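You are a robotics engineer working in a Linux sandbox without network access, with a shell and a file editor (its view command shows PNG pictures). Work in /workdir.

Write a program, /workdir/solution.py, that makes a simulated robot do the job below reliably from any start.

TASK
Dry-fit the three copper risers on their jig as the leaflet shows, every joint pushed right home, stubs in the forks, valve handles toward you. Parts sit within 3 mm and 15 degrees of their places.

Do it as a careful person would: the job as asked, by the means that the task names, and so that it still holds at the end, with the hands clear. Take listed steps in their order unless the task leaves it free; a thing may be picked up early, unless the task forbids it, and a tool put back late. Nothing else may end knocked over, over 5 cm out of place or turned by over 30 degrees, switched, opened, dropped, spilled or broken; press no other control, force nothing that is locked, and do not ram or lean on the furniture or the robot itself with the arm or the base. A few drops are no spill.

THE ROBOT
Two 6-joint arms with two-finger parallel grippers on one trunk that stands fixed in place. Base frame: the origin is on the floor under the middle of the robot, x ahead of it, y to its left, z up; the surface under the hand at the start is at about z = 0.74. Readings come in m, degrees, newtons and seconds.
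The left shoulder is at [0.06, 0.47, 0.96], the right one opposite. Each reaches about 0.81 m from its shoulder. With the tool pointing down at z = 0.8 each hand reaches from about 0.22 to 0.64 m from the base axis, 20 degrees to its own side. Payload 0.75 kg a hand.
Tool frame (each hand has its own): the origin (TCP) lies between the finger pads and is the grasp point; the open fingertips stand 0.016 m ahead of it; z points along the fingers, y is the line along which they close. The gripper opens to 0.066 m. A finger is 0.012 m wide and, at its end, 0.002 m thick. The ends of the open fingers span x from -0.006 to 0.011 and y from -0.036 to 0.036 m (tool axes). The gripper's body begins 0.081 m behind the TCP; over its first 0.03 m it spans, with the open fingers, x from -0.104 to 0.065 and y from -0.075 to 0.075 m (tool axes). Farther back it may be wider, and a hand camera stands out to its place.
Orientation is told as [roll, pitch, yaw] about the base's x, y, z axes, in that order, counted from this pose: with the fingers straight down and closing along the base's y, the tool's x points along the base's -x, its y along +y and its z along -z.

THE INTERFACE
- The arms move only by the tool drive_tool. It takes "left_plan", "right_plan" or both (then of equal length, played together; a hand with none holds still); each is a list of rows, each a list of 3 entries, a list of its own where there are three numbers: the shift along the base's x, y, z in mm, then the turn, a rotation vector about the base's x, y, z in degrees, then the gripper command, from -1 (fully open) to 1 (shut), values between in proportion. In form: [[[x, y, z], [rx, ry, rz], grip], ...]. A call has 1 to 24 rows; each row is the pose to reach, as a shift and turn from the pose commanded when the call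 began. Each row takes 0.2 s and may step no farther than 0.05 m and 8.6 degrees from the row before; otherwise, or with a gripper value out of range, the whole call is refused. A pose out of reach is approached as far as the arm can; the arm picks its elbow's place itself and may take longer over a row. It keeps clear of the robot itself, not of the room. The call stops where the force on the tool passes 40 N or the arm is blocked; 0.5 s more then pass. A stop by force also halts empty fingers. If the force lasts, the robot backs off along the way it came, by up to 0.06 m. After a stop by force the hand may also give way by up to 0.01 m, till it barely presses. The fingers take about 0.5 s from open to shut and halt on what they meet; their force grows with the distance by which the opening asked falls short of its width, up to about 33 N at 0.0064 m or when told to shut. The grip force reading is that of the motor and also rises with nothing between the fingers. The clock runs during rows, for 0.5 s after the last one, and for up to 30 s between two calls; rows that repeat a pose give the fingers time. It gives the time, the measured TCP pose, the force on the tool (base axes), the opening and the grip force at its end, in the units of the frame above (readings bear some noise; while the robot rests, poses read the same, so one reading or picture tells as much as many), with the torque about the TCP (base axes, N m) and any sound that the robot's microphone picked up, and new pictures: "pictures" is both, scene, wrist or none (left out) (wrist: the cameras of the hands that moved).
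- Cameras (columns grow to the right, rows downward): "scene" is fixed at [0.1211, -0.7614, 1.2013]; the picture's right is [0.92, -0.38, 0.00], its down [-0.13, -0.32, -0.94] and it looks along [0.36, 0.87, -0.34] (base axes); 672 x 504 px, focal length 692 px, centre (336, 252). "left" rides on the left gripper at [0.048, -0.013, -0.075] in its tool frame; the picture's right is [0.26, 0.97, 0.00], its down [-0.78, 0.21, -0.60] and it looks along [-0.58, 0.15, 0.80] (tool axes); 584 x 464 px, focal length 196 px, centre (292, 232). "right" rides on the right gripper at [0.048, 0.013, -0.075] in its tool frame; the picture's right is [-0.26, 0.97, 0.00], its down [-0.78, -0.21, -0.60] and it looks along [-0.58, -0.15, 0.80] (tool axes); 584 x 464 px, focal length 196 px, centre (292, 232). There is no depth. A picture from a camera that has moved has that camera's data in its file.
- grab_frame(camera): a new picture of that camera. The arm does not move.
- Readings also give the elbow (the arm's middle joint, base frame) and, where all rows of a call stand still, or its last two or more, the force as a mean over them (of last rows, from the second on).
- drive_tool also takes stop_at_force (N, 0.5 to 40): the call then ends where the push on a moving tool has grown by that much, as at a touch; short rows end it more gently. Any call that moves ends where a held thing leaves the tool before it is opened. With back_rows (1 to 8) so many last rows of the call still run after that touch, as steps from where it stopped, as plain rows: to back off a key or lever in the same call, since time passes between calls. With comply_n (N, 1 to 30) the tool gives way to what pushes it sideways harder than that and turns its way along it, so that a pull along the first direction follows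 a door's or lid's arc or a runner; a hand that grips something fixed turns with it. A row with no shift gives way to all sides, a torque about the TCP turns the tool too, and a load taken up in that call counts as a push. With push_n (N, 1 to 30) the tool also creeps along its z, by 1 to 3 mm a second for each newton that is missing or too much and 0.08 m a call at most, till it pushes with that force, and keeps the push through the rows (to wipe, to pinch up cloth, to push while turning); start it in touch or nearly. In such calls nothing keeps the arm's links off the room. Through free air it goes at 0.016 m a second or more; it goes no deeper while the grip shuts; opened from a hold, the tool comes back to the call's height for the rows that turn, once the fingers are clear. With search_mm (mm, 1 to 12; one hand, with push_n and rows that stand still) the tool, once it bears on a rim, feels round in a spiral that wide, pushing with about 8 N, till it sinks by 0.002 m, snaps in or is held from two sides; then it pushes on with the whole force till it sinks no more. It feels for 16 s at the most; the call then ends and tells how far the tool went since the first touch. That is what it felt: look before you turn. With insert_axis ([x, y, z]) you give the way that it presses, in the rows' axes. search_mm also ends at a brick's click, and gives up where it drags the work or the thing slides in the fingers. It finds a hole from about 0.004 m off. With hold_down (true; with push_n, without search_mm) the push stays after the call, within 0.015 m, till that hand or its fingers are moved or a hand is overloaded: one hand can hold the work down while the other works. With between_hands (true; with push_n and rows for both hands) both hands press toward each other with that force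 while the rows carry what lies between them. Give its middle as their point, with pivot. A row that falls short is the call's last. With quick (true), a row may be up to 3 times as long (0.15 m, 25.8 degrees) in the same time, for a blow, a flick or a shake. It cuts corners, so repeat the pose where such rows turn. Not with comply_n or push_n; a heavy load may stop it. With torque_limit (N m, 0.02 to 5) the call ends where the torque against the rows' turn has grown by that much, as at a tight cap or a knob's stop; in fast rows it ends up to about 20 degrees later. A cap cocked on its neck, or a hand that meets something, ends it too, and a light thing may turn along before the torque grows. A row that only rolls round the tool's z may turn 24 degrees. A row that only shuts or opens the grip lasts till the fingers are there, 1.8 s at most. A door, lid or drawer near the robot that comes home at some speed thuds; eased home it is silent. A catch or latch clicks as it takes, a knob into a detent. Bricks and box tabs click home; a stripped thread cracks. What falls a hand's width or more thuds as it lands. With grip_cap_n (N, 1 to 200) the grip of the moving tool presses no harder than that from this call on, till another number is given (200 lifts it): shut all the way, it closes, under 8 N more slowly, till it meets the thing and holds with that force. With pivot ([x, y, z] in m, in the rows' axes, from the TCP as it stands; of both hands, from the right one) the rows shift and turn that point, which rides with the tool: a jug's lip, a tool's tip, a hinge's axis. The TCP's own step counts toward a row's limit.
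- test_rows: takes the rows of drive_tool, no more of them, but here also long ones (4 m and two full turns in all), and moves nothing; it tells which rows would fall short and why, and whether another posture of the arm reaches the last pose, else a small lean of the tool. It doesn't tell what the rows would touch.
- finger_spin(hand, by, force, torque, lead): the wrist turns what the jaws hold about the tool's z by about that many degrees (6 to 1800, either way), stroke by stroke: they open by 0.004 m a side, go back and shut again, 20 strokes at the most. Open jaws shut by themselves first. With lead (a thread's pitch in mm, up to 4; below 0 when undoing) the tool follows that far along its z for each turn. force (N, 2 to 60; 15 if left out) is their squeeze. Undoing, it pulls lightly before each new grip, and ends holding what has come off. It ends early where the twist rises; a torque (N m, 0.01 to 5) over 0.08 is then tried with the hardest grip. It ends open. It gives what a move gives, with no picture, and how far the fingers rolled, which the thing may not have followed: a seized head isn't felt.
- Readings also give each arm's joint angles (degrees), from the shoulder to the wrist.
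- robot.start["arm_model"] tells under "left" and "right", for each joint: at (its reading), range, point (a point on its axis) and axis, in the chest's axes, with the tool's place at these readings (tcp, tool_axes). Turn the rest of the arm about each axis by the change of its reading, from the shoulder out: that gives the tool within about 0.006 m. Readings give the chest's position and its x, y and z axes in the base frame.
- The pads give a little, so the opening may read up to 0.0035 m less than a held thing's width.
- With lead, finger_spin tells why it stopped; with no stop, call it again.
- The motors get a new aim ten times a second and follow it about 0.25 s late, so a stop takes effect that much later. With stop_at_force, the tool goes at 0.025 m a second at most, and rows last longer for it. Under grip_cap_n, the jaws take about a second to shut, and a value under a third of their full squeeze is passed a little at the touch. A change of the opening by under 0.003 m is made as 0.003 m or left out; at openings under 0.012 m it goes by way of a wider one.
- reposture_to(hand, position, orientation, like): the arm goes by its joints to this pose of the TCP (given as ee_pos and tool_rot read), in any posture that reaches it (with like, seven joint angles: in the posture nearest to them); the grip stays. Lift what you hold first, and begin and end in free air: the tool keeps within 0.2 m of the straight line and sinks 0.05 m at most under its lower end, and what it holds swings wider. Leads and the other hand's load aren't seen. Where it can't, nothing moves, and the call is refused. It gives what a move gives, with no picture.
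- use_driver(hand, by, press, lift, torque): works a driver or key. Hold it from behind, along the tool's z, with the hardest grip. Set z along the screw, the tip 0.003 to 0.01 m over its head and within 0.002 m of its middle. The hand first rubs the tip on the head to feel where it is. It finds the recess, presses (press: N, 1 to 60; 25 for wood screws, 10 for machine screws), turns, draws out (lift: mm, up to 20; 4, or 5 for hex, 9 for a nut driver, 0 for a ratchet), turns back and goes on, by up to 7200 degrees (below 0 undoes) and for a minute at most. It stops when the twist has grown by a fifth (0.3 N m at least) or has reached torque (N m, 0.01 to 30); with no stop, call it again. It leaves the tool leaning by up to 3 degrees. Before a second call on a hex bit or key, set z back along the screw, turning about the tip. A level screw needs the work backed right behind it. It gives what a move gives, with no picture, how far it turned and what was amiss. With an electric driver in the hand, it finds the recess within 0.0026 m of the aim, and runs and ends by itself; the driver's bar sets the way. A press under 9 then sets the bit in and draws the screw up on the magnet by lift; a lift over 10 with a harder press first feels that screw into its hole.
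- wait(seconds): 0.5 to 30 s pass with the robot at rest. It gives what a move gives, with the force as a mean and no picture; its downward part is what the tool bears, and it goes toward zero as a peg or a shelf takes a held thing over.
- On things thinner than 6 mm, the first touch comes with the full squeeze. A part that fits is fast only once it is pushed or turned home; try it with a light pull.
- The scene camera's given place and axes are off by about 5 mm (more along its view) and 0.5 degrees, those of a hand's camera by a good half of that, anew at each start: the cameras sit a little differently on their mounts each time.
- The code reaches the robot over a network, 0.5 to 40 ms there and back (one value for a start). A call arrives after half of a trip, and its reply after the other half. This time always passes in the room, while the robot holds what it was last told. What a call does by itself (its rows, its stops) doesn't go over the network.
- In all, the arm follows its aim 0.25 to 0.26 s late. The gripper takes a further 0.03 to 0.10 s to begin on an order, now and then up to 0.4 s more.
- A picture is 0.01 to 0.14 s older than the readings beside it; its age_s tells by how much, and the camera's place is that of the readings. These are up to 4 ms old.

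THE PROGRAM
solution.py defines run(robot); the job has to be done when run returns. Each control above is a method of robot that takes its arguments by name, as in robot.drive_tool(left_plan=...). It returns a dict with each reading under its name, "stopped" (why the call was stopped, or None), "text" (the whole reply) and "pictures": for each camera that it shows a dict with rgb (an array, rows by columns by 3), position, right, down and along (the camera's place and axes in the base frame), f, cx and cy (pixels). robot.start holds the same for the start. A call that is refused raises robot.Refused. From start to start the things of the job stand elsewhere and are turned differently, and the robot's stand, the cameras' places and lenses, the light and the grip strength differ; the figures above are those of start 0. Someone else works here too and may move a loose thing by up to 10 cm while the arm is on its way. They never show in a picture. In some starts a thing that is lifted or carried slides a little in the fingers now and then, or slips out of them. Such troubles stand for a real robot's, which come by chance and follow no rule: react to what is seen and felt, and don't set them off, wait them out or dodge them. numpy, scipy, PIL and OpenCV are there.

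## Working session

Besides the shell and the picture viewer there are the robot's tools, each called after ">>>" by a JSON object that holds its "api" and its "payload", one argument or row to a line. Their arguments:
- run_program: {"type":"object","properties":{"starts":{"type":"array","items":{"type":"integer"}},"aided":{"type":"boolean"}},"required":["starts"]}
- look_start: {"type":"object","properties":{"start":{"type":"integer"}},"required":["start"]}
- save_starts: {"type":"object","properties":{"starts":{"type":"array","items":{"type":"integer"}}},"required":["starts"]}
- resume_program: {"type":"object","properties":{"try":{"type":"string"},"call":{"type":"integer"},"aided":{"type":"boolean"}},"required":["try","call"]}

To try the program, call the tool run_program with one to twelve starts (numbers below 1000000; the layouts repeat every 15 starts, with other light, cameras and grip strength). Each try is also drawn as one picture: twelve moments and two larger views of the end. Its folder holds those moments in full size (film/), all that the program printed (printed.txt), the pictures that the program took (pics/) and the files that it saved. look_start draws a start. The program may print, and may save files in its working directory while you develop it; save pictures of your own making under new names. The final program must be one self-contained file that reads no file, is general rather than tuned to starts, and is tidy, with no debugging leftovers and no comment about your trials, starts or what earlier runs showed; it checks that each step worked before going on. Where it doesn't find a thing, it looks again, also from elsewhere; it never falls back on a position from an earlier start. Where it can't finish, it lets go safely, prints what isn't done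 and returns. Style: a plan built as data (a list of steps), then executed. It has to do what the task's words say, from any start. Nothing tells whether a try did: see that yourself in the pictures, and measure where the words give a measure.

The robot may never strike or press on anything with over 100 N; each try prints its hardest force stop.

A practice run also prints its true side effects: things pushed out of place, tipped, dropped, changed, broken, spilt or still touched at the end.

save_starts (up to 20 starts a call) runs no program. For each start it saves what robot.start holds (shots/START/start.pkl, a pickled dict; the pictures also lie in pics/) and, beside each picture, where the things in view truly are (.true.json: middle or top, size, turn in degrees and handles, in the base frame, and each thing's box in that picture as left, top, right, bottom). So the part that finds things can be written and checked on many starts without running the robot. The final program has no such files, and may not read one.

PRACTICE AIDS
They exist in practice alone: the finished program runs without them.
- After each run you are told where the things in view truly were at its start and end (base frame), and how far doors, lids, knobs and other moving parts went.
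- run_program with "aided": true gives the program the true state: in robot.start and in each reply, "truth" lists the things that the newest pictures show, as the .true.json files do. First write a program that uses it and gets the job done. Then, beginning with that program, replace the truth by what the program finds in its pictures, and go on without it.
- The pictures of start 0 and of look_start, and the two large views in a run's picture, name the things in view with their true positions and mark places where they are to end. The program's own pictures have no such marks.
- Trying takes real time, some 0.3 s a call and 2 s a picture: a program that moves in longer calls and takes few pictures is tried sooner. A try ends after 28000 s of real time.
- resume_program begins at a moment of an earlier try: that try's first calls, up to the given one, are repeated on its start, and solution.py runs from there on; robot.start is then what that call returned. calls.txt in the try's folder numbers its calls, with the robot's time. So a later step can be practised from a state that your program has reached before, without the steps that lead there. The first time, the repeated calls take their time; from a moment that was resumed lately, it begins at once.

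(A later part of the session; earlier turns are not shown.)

```bash
cd /workdir; for n in 3 13 8; do echo ==== $n; cut -c1-220 runs/028_start$n/exp.txt; done
```

```text
==== 3
[67 187s] == survey jig [544.66 -46.25 755.28] missing [] clock 178 cpu 34
[67 217s] take medium tube@[-137, 173] R c3.7 hold[0, 0, 45] d8 az50/t40/r0 > az91/t40/r0
[71 239s]   sight True 0.67 [ 0.9  1.1 -1.3] [ 0.  0. -0.] [407.6 126.2 773.9] medi(408,122,778 t0 y90)
[75 251s]   width 0.0146
[78 267s]   watch d170 axis52 own84
[80 269s]   meas [-0.1 -0.9 33.2] tilt 1 0.65 0.42 bias [-0.4 -0.6 -0.6] slip [ 0.4 -0.6 -2.3] [ 1.  0. -1.] flan[0.1 -0.0 -0.2|-0 -0 0] medi(544,-52,835 t1 y130)
[84 286s]      hover [15.6  2. ]
[86 288s]   meas [ 1.8 -1.  16.6] tilt 1 0.67 0.51 bias [-0.6 -0.6 -1.1] slip [ 1.2 -0.4 -3.8] [ 1.  1. -1.] flan[0.2 0.0 -0.2|0 -0 -0] medi(547,-51,818 t1 y129)
[89 300s]      hover [16.1  0.3]
[91 301s]   meas [-0.1 -0.7 16.8] tilt 1 0.68 0.61 bias [-0.6 -0.9 -1.3] slip [ 1.3 -0.3 -4.7] [ 1.  1. -0.] flan[0.2 0.1 -0.1|-0 -0 0] medi(545,-50,817 t1 y130)
[92 305s]      hover [15.4  0.3]
[93 307s]      push to 10.2 1N -> 11.9 aside 1.0 [0.5, -0.3, 1.9]
[94 312s]      push to 10.9 2.5N -> 8.7 aside 0.2 [1.0, 1.5, 0.5]
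[95 315s]      push to 1.0 2N -> 0.1 aside 0.4 [7.0, 3.3, 6.0]
[96 319s]      push to -0.5 5N -> 0.0 aside 0.5 [-4.7, -2.4, 7.5]
[99 324s]   meas [-0.2 -0.7  0.7] tilt 1 0.69 0.57 bias [-0.8 -0.7 -1.3] slip [ 2.  -0.1 -5.2] [ 1.  2. -1.] flan[0.1 0.2 0.0|-0 -0 0] medi(546,-50,801 t1 y130)
[103 330s]   gauge flan[0.1 0.1 -0.3|-0 -0 -0]0.70 medi[-0.2 0.0 -0.5|-1 1 0]0.50 medi(545,-50,800 t0 y130)
[105 337s] == cold medium tube clock 296 cpu 68
[105 340s] take medium tube@[-88, 218] L c3.0 hold[0, 0, 38] d8 az1/t60/r0 > az-96/t60/r-0
[110 354s]   sight True 0.67 [5.9 0.4 0.4] [0. 0. 0.] [460.8 171.8 775.7] medi(456,168,778 t0 y90)
[113 363s]   width 0.0147
[117 384s]   watch d154 axis77 own114
[119 386s]   meas [-1.9 -0.  32.2] tilt 0 0.61 0.49 bias [-1.  -0.3 -1. ] slip [ 1.7 -0.2 -0.1] [-0.  0. -1.] flan[0.2 -0.1 -0.2|0 0 -0] medi(544,35,833 t0 y-6)
[123 401s]      hover [18.   2.7]
[125 403s]   meas [ 2.8 -1.1 17.4] tilt 0 0.61 0.47 bias [-1.1 -0.3 -1.1] slip [ 2.5 -0.  -0. ] [-0. -0. -1.] flan[0.2 0.0 -0.2|-0 0 0] medi(548,34,818 t1 y-6)
[129 416s]      hover [20.5  2.5]
[131 418s]   meas [ 2.3 -0.9 20.1] tilt 1 0.61 0.46 bias [-1.1 -0.2 -1.3] slip [ 3.1  0.1 -0.1] [-0. -1. -1.] flan[0.1 -0.0 -0.1|-0 0 0] medi(548,33,822 t1 y-7)
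[134 426s]      hover [15.3  0.2]
[136 428s]   meas [ 0.2  0.9 16.3] tilt 1 0.61 0.51 bias [-1.3 -0.3 -1.6] slip [ 3.   0.  -1.1] [-0. -1. -1.] flan[0.2 0.0 -0.2|-0 0 0] medi(546,34,817 t1 y-7)
[140 440s]      hover [17.8  0.3]
[141 442s]      push to 10.2 1N -> 12.5 aside 2.6 [-7.5, 4.1, 3.5]
[142 446s]      push to 11.5 2.5N -> 13.6 aside 0.1 [-4.2, 2.8, 0.8]
[144 449s]   meas [-0.1  0.7 13.2] tilt 1 0.61 0.47 bias [-1.2 -0.4 -1.5] slip [ 3.5 -0.2 -1.6] [-0. -2. -1.] flan[0.1 0.0 0.0|-0 0 0] medi(545,33,814 t1 y-7)
[147 455s]   meas [-1.3  1.3 12.3] tilt 2 0.64 0.44 bias [-1.1 -0.2 -1.3] slip [ 3.5 -0.  -1.9] [-0. -3. -1.] flan[0.1 0.2 0.0|-0 -0 0] medi(544,34,813 t1 y-7)
[150 506s]   watch d156 axis27 own92
[152 507s]   meas [-0.6  2.8 17.7] tilt 0 0.60 0.48 bias [-1.1 -0.2 -1.8] slip [ 3.7  0.1 -3.4] [-0. -1. -1.] flan[-0.0 0.0 0.1|-0 -0 0] medi(544,34,818 t1 y-7)
[154 512s]      hover [15.6  0.3]
[156 513s]   meas [ 0.1  1.5 15.4] tilt 2 0.61 0.60 bias [-0.9 -0.2 -1.6] slip [ 4.3 -0.  -4.6] [-0. -0. -1.] flan[0.0 -0.0 0.1|-0 -0 0] medi(545,31,816 t2 y-7)
[159 522s]      hover [15.3  0.1]
[160 524s]      push to 10.2 1N -> 11.4 aside 0.5 [-10.6, 4.8, 2.1]
[161 528s]      push to 10.4 2.5N -> 5.9 aside 1.7 [4.4, -1.6, 0.8]
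[162 532s]      push to 1.0 2N -> 0.2 aside 0.6 [2.3, 0.6, 1.2]
[163 535s]      push to -0.5 5N -> 0.0 aside 0.5 [-9.6, 5.5, 8.2]
[166 540s]   meas [ 0.5 -0.7  0.5] tilt 1 0.59 0.56 bias [-1.  -0.2 -2. ] slip [ 4.5  0.3 -4.3] [-1. -1. -0.] flan[-0.1 -0.1 0.5|-0 -0 0] medi(545,30,801 t1 y-6)
[170 545s]   gauge flan[0.0 -0.2 0.2|-0 -0 -0]0.62 medi[0.1 0.2 0.2|-0 -0 0]0.57 medi(545,30,800 t0 y-6)
[172 552s] == hot medium tube clock 471 cpu 99
[172 556s] take medium tube@[-41, 172] L c2.2 hold[0, 0, 24] d2 az1/t50/r-180 > az-110/t50/r180 STAGE[-270, 70, 15]
[176 569s]   sight True 0.43 [ 1.   0.4 -0.6] [ 0. -0. -0.] [503.2 125.6 775.1] medi(504,122,778 t0 y90)
[181 583s]   width 0.0137
[188 611s]   set down 0.38
[188 612s] take medium tube@[-270, 70] R c2.0 hold[0, 0, 31] d2 az111/t50/r0 > az91/t50/r0
[194 626s]   sight False 0.28 [-0.6  2.9  0. ] [0. 0. 0.] [273.7  24.4 771.2] medi(279,19,772 t0 y-21)
[194 626s] Traceback (most recent call last):
  File "/workdir/dev/trial.py", line 60, in trial
    try: body(j)
         ~~~~^^^
  File "solution.py", line 5, in body
    for step in PLAN: j.mount(step)
                      ~~~~~~~^^^^^^
  File "/workdir/dev/trial.py", line 19, in g
    r=f(j,*a,**k)
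  File "/workdir/dev/sol.py", line 1753, in mount
    move = self.fetch(step)
  File "/workdir/dev/sol.py", line 1613, in fetch
    self.take(part, move)
    ~~~~~~~~~^^^^^^^^^^^^
  File "/workdir/dev/trial.py", line 19, in g
    r=f(j,*a,**k)
  File "/workdir/dev/sol.py", line 1571, in take
    raise Lost(part)
sol.Lost: a medium tube is not where it was

[194 626s] == crash clock 534 cpu 106
==== 13
[69 201s] == survey jig [594.47  -1.45 756.59] missing [] clock 191 cpu 37
[69 234s] take medium tube@[-41, 171] L c8.6 hold[0, 0, 59] d12 az30/t39/r-180 > az-66/t40/r180
[73 257s]   sight True 0.43 [-0.7 -0.7 -0.4] [ 0.  0. -0.] [553.  169.2 776.1] medi(554,172,778 t0 y90)
[76 265s]   width 0.0145
[80 292s]   watch d158 axis69 own72
[82 293s]   meas [-0.2 -0.1 32.3] tilt 1 0.50 0.48 bias [ 0.3 -0.9  1.5] slip [ 1.4 -0.4 -0.9] [ 0. -2.  0.] flan[0.1 -0.1 0.2|-0 0 -0] medi(595,0,833 t3 y-2)
[86 308s]      hover [11.4  0.5]
[88 309s]   meas [-0.4 -0.1 11.6] tilt 1 0.58 0.52 bias [ 0.1 -1.1  1.6] slip [ 1.7 -0.4 -0.9] [ 0. -2. -0.] flan[0.2 0.1 0.1|-0 0 -0] medi(595,0,812 t2 y-2)
[91 315s]   meas [-1.9  1.1 18.1] tilt 1 0.55 0.49 bias [ 0.3 -1.2  1.8] slip [ 1.8 -0.5 -0.5] [ 0. -2. -0.] flan[0.3 0.0 -0.0|-0 0 -0] medi(594,1,819 t2 y-2)
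[95 327s]      hover [12.6  2.8]
[97 329s]   meas [-1.4  1.4 12.7] tilt 0 0.51 0.49 bias [ 0.1 -0.7  1.8] slip [ 2.  -1.1 -0.6] [ 0. -1.  0.] flan[0.2 0.0 -0.1|-0 0 -0] medi(593,1,813 t1 y-2)
[99 336s]   watch d177 axis65 own72
[101 338s]   meas [-3.   1.7 15.2] tilt 1 0.62 0.66 bias [ 0.2 -0.8  1.8] slip [ 2.5 -0.3 -0.3] [-0. -1. -0.] flan[0.1 -0.2 -0.0|0 -0 0] medi(592,2,816 t1 y-2)
[105 353s]      hover [12.7  1.8]
[107 354s]   meas [-1.   0.  12.3] tilt 1 0.58 0.65 bias [ 0.4 -0.7  1.9] slip [ 3.2 -0.2  0.6] [-0. -0. -0.] flan[0.0 -0.1 0.0|0 -0 0] medi(593,1,813 t1 y-2)
[110 359s]   meas [-3.1  2.5 13.2] tilt 0 0.61 0.67 bias [ 0.3 -0.8  1.9] slip [ 3.6 -0.1  0.2] [-0.  0. -0.] flan[0.1 -0.3 0.0|0 0 -0] medi(592,3,814 t1 y-2)
[113 379s]   watch d224 axis75 own70
[115 380s]   meas [-4.3  1.4 15.2] tilt 2 0.57 0.64 bias [ 0.1 -0.7  2.1] slip [3.6 1.1 1.6] [-1.  1. -1.] flan[-0.0 -0.1 -0.2|-0 -0 0] medi(591,3,817 t1 y-2)
[119 394s]      hover [17.1  0.8]
[121 396s]   meas [-0.4 -0.3 18.8] tilt 0 0.59 0.58 bias [ 0.2 -0.6  1.7] slip [3.8 1.4 0.2] [-1.  0. -1.] flan[0.0 0.0 -0.3|-0 -0 0] medi(595,1,819 t3 y-2)
[125 410s]      hover [13.5  1.4]
[126 412s]      push to 10.2 1N -> 13.2 aside 0.9 [5.0, -4.2, 4.7]
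[127 416s]      push to 12.2 2.5N -> 13.2 aside 1.2 [2.0, -0.7, 5.6]
[129 418s]   meas [ 0.6  1.3 13.5] tilt 1 0.53 0.63 bias [ 0.1 -0.8  1.7] slip [ 3.4  1.7 -0.6] [-1. -1. -1.] flan[0.0 -0.1 -0.3|-0 -0 0] medi(596,2,813 t3 y-2)
[132 424s]   meas [ 0.3  1.6 14.7] tilt 1 0.51 0.59 bias [-0.  -0.7  1.7] slip [ 4.1  1.1 -0.9] [-1. -0. -1.] flan[-0.1 -0.1 -0.3|-0 -0 0] medi(595,2,813 t4 y-2)
[134 431s]      hover [14.   0.2]
[135 434s]      push to 10.2 1N -> 14.1 aside 0.6 [-3.9, 3.2, 6.3]
[136 439s]      push to 13.1 2.5N -> 14.0 aside 0.6 [-9.3, 7.1, 3.9]
[138 440s]   meas [-1.1 -0.1 12.5] tilt 1 0.55 0.59 bias [ 0.1 -0.7  1.6] slip [ 2.7  1.5 -0.3] [-1. -1. -1.] flan[0.0 -0.1 -0.1|-0 -0 0] medi(594,1,813 t4 y-2)
[140 454s]   watch d190 axis80 own79
[142 456s]   meas [-1.8  3.7 14.1] tilt 3 0.62 0.67 bias [ 0.2 -1.   1.7] slip [ 1.4 -0.8 -1.8] [ 0. -3. -0.] flan[0.1 -0.1 -0.3|0 -0 0] medi(593,2,814 t4 y-2)
[146 465s]      hover [15.3  0.9]
[148 466s]   meas [ 0.3 -0.2 15.1] tilt 1 0.60 0.64 bias [ 0.2 -0.8  1.7] slip [ 1.2 -0.2 -1.8] [-0. -3. -0.] flan[0.1 -0.1 -0.3|0 -0 0] medi(596,-1,815 t1 y-2)
[148 467s]      hover [15.1  0.4]
[149 468s]      push to 10.2 1N -> 7.1 aside 0.5 [3.1, -2.3, 2.1]
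[150 471s]      push to 1.0 2N -> 0.6 aside 0.5 [-15.1, 10.3, 5.3]
[151 475s]      push to -0.5 5N -> 0.6 aside 1.2 [-0.5, -0.6, 3.0]
[154 481s]   meas [ 0.2  0.7 -0.5] tilt 0 0.59 0.62 bias [-0.1 -1.1  1.8] slip [ 0.9 -0.4 -1. ] [ 0. -3. -0.] flan[0.2 -0.1 -0.3|0 -0 0] medi(595,0,801 t0 y-1)
[158 486s]   gauge flan[-0.1 -0.2 -0.3|0 -0 0]0.63 medi[0.1 0.6 -0.6|-0 -0 -0]0.54 medi(595,0,800 t0 y-1)
[160 492s] == cold medium tube clock 410 cpu 82
[160 497s] take medium tube@[-136, 172] L c3.3 hold[0, 0, 45] d2 az-70/t50/r-0 > az-84/t50/r-0
[164 507s]   sight True 0.37 [ 0.1 -2.5  1.2] [ 0. -0. -0.] [458.7 168.4 776.4] medi(458,172,778 t0 y90)
[168 515s]   width 0.0142
[171 531s]   watch d160 axis45 own91
[173 532s]   meas [-0.1 -1.2 32.4] tilt 1 0.62 0.43 bias [ 0.2 -0.7  1.1] slip [-1.4 -0.5 -1.3] [ 0. -1.  0.] flan[0.2 -0.1 -0.0|0 0 0] medi(595,81,833 t1 y76)
[177 545s]      hover [13.7  0.7]
[179 546s]   meas [ 0.4  1.8 14. ] tilt 1 0.60 0.55 bias [ 0.1 -1.   0.8] slip [-0.7 -0.3 -2.1] [0. 0. 0.] flan[0.2 -0.0 0.0|-0 -0 0] medi(595,82,814 t0 y77)
[183 560s]      hover [14.6  0.7]
[184 564s]      push to 10.2 1N -> 11.7 aside 0.3 [-9.2, 4.4, 3.6]
[185 569s]      push to 10.7 2.5N -> 7.9 aside 2.4 [2.2, -2.2, 1.5]
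[186 572s]      push to 1.0 2N -> 2.5 aside 0.1 [-1.4, 1.4, 4.2]
[187 575s]      push to -0.5 5N -> 0.4 aside 0.7 [3.9, -0.7, 8.5]
[190 579s]   meas [-0.  -0.9  0.7] tilt 0 0.59 0.57 bias [ 0.2 -1.3  0.7] slip [-1.3 -0.2 -1.6] [-0. -1.  0.] flan[0.1 -0.0 0.1|-0 -0 0] medi(595,80,801 t1 y77)
[194 585s]   gauge flan[0.1 -0.2 0.2|-0 -0 0]0.64 medi[-0.2 0.2 -0.0|0 0 0]0.51 medi(595,80,800 t0 y77)
[196 596s] == hot medium tube clock 500 cpu 90
[196 600s] take medium tube@[-89, 218] L c3.0 hold[0, 0, 45] d2 az60/t30/r0 > az-150/t30/r0 STAGE[-270, 0, 14]
[200 612s]   sight True 0.57 [ 0.9  2.5 -0.4] [-0.  0.  0.] [507.4 219.4 775.8] medi(506,218,778 t0 y90)
[203 619s]   width 0.0146
[210 643s]   set down 0.59
[210 645s] take medium tube@[-270, 0] R c2.7 hold[0, 0, 38] d2 az90/t50/r0 > az84/t50/r-0
[216 658s]   sight True 0.47 [ 2.9  5.4 -0.5] [ 0. -0. -0.] [327.1   4.7 770.6] medi(328,3,772 t0 y-120)
[220 666s]   width 0.0146
[223 680s]   watch d161 axis66 own103
[225 681s]   meas [ 3.  -4.5 31.4] tilt 1 0.45 0.51 bias [ 0.   0.3 -0.4] slip [ 0.4 -0.3 -0.2] [ 1.  0. -1.] flan[-0.0 0.1 -0.4|-0 -0 0] medi(598,-85,832 t1 y-126)
[229 693s]      hover [17.5  1.6]
[231 695s]   meas [ 1.5 -0.1 18.2] tilt 2 0.47 0.54 bias [-0.2  0.7 -0.9] slip [ 0.7 -0.4 -0.9] [ 2.  2. -2.] flan[0.1 0.1 -0.4|-0 -0 0] medi(597,-80,818 t1 y-126)
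[235 706s]      hover [15.3  0.2]
[236 709s]      push to 10.2 1N -> 9.2 aside 0.5 [-11.6, -6.1, 4.3]
[237 712s]      push to 1.0 2N -> 1.5 aside 0.6 [-4.8, -3.7, 6.1]
[238 714s]      push to -0.5 5N -> 0.6 aside 0.6 [6.6, 2.8, 0.7]
[241 720s]   meas [ 0.9 -0.1  0.6] tilt 1 0.43 0.60 bias [-0.3  1.  -1. ] slip [ 0.5 -1.  -0.8] [ 2.  2. -3.] flan[0.1 -0.2 -0.2|0 -0 0] medi(596,-81,800 t3 y-126)
[245 727s]   gauge flan[0.1 -0.1 -0.7|-0 -0 0]0.51 medi[0.4 -0.3 -2.0|1 1 -0]0.40 medi(595,-80,797 t0 y-125)
[247 734s] == return medium tube clock 626 cpu 100
[247 738s] take tee@[-254, -195] R c6.7 hold[0, 0, 44] d12 az-117/t30/r-178 > az110/t60/r0 STAGE[-270, 0, 7]
[250 745s]   sight True 0.63 [-0.3  1.2 -1.8] [-0.  0. -0.] [ 339.4 -194.5  746.2] tee(341,-194,749 t90 y152)
[253 753s]   width 0.0161
[259 772s]   set down 0.19
[259 772s] take tee@[-270, 0] R c3.5 hold[0, 0, 44] d8 az80/t50/r-0 > az60/t50/r-0
[262 776s]   sight False 0.23 [3.2 1.9 0.4] [-0. -0. -2.] [327.5   1.5 764. ] tee(321,-7,749 t90 y-168)
[262 776s] Traceback (most recent call last):
  File "/workdir/dev/trial.py", line 60, in trial
    try: body(j)
         ~~~~^^^
  File "solution.py", line 5, in body
    for step in PLAN: j.mount(step)
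                      ~~~~~~~^^^^^^
  File "/workdir/dev/trial.py", line 19, in g
    r=f(j,*a,**k)
  File "/workdir/dev/sol.py", line 1753, in mount
    move = self.fetch(step)
  File "/workdir/dev/sol.py", line 1613, in fetch
    self.take(part, move)
    ~~~~~~~~~^^^^^^^^^^^^
  File "/workdir/dev/trial.py", line 19, in g
    r=f(j,*a,**k)
  File "/workdir/dev/sol.py", line 1571, in take
    raise Lost(part)
sol.Lost: a tee is not where it was

[262 776s] == crash clock 663 cpu 105
==== 8
[70 185s] == survey jig [542.53   2.65 756.09] missing [] clock 179 cpu 24
[70 190s] take cap@[-125, -59] R c5.9 hold[0, 0, 11] d12 az81/t40/r0 > az91/t40/r0 STAGE[-150, -100, -11]
[74 199s]   sight False 0.01 [ 0.3 -0.3 -0. ] [ 0.  0. -0.] [418.4 -57.6 745.6] cap(391,-115,747 t0 y-71)
[74 199s] Traceback (most recent call last):
  File "/workdir/dev/trial.py", line 60, in trial
    try: body(j)
         ~~~~^^^
  File "solution.py", line 4, in body
    j.survey(); j.make_room()
                ~~~~~~~~~~~^^
  File "/workdir/dev/sol.py", line 1622, in make_room
    self.carry(*self.unblocked(wanted, move))
    ~~~~~~~~~~^^^^^^^^^^^^^^^^^^^^^^^^^^^^^^^
  File "/workdir/dev/sol.py", line 1604, in carry
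    self.take(part, move)
    ~~~~~~~~~^^^^^^^^^^^^
  File "/workdir/dev/trial.py", line 19, in g
    r=f(j,*a,**k)
  File "/workdir/dev/sol.py", line 1571, in take
    raise Lost(part)
sol.Lost: a cap is not where it was

[74 199s] == crash clock 191 cpu 30
```

```bash
cd /workdir && ls && wc -l src/*.py
```

```text
build.py
dev
pics
runs
shots
solution.py
src
start0
tmp
  145 src/a_base.py
  355 src/b_shapes.py
  233 src/c_arms.py
  151 src/d_vision.py
  214 src/e_survey.py
  179 src/f_plan.py
  246 src/g_job.py
  242 src/h_work.py
 1765 total
```

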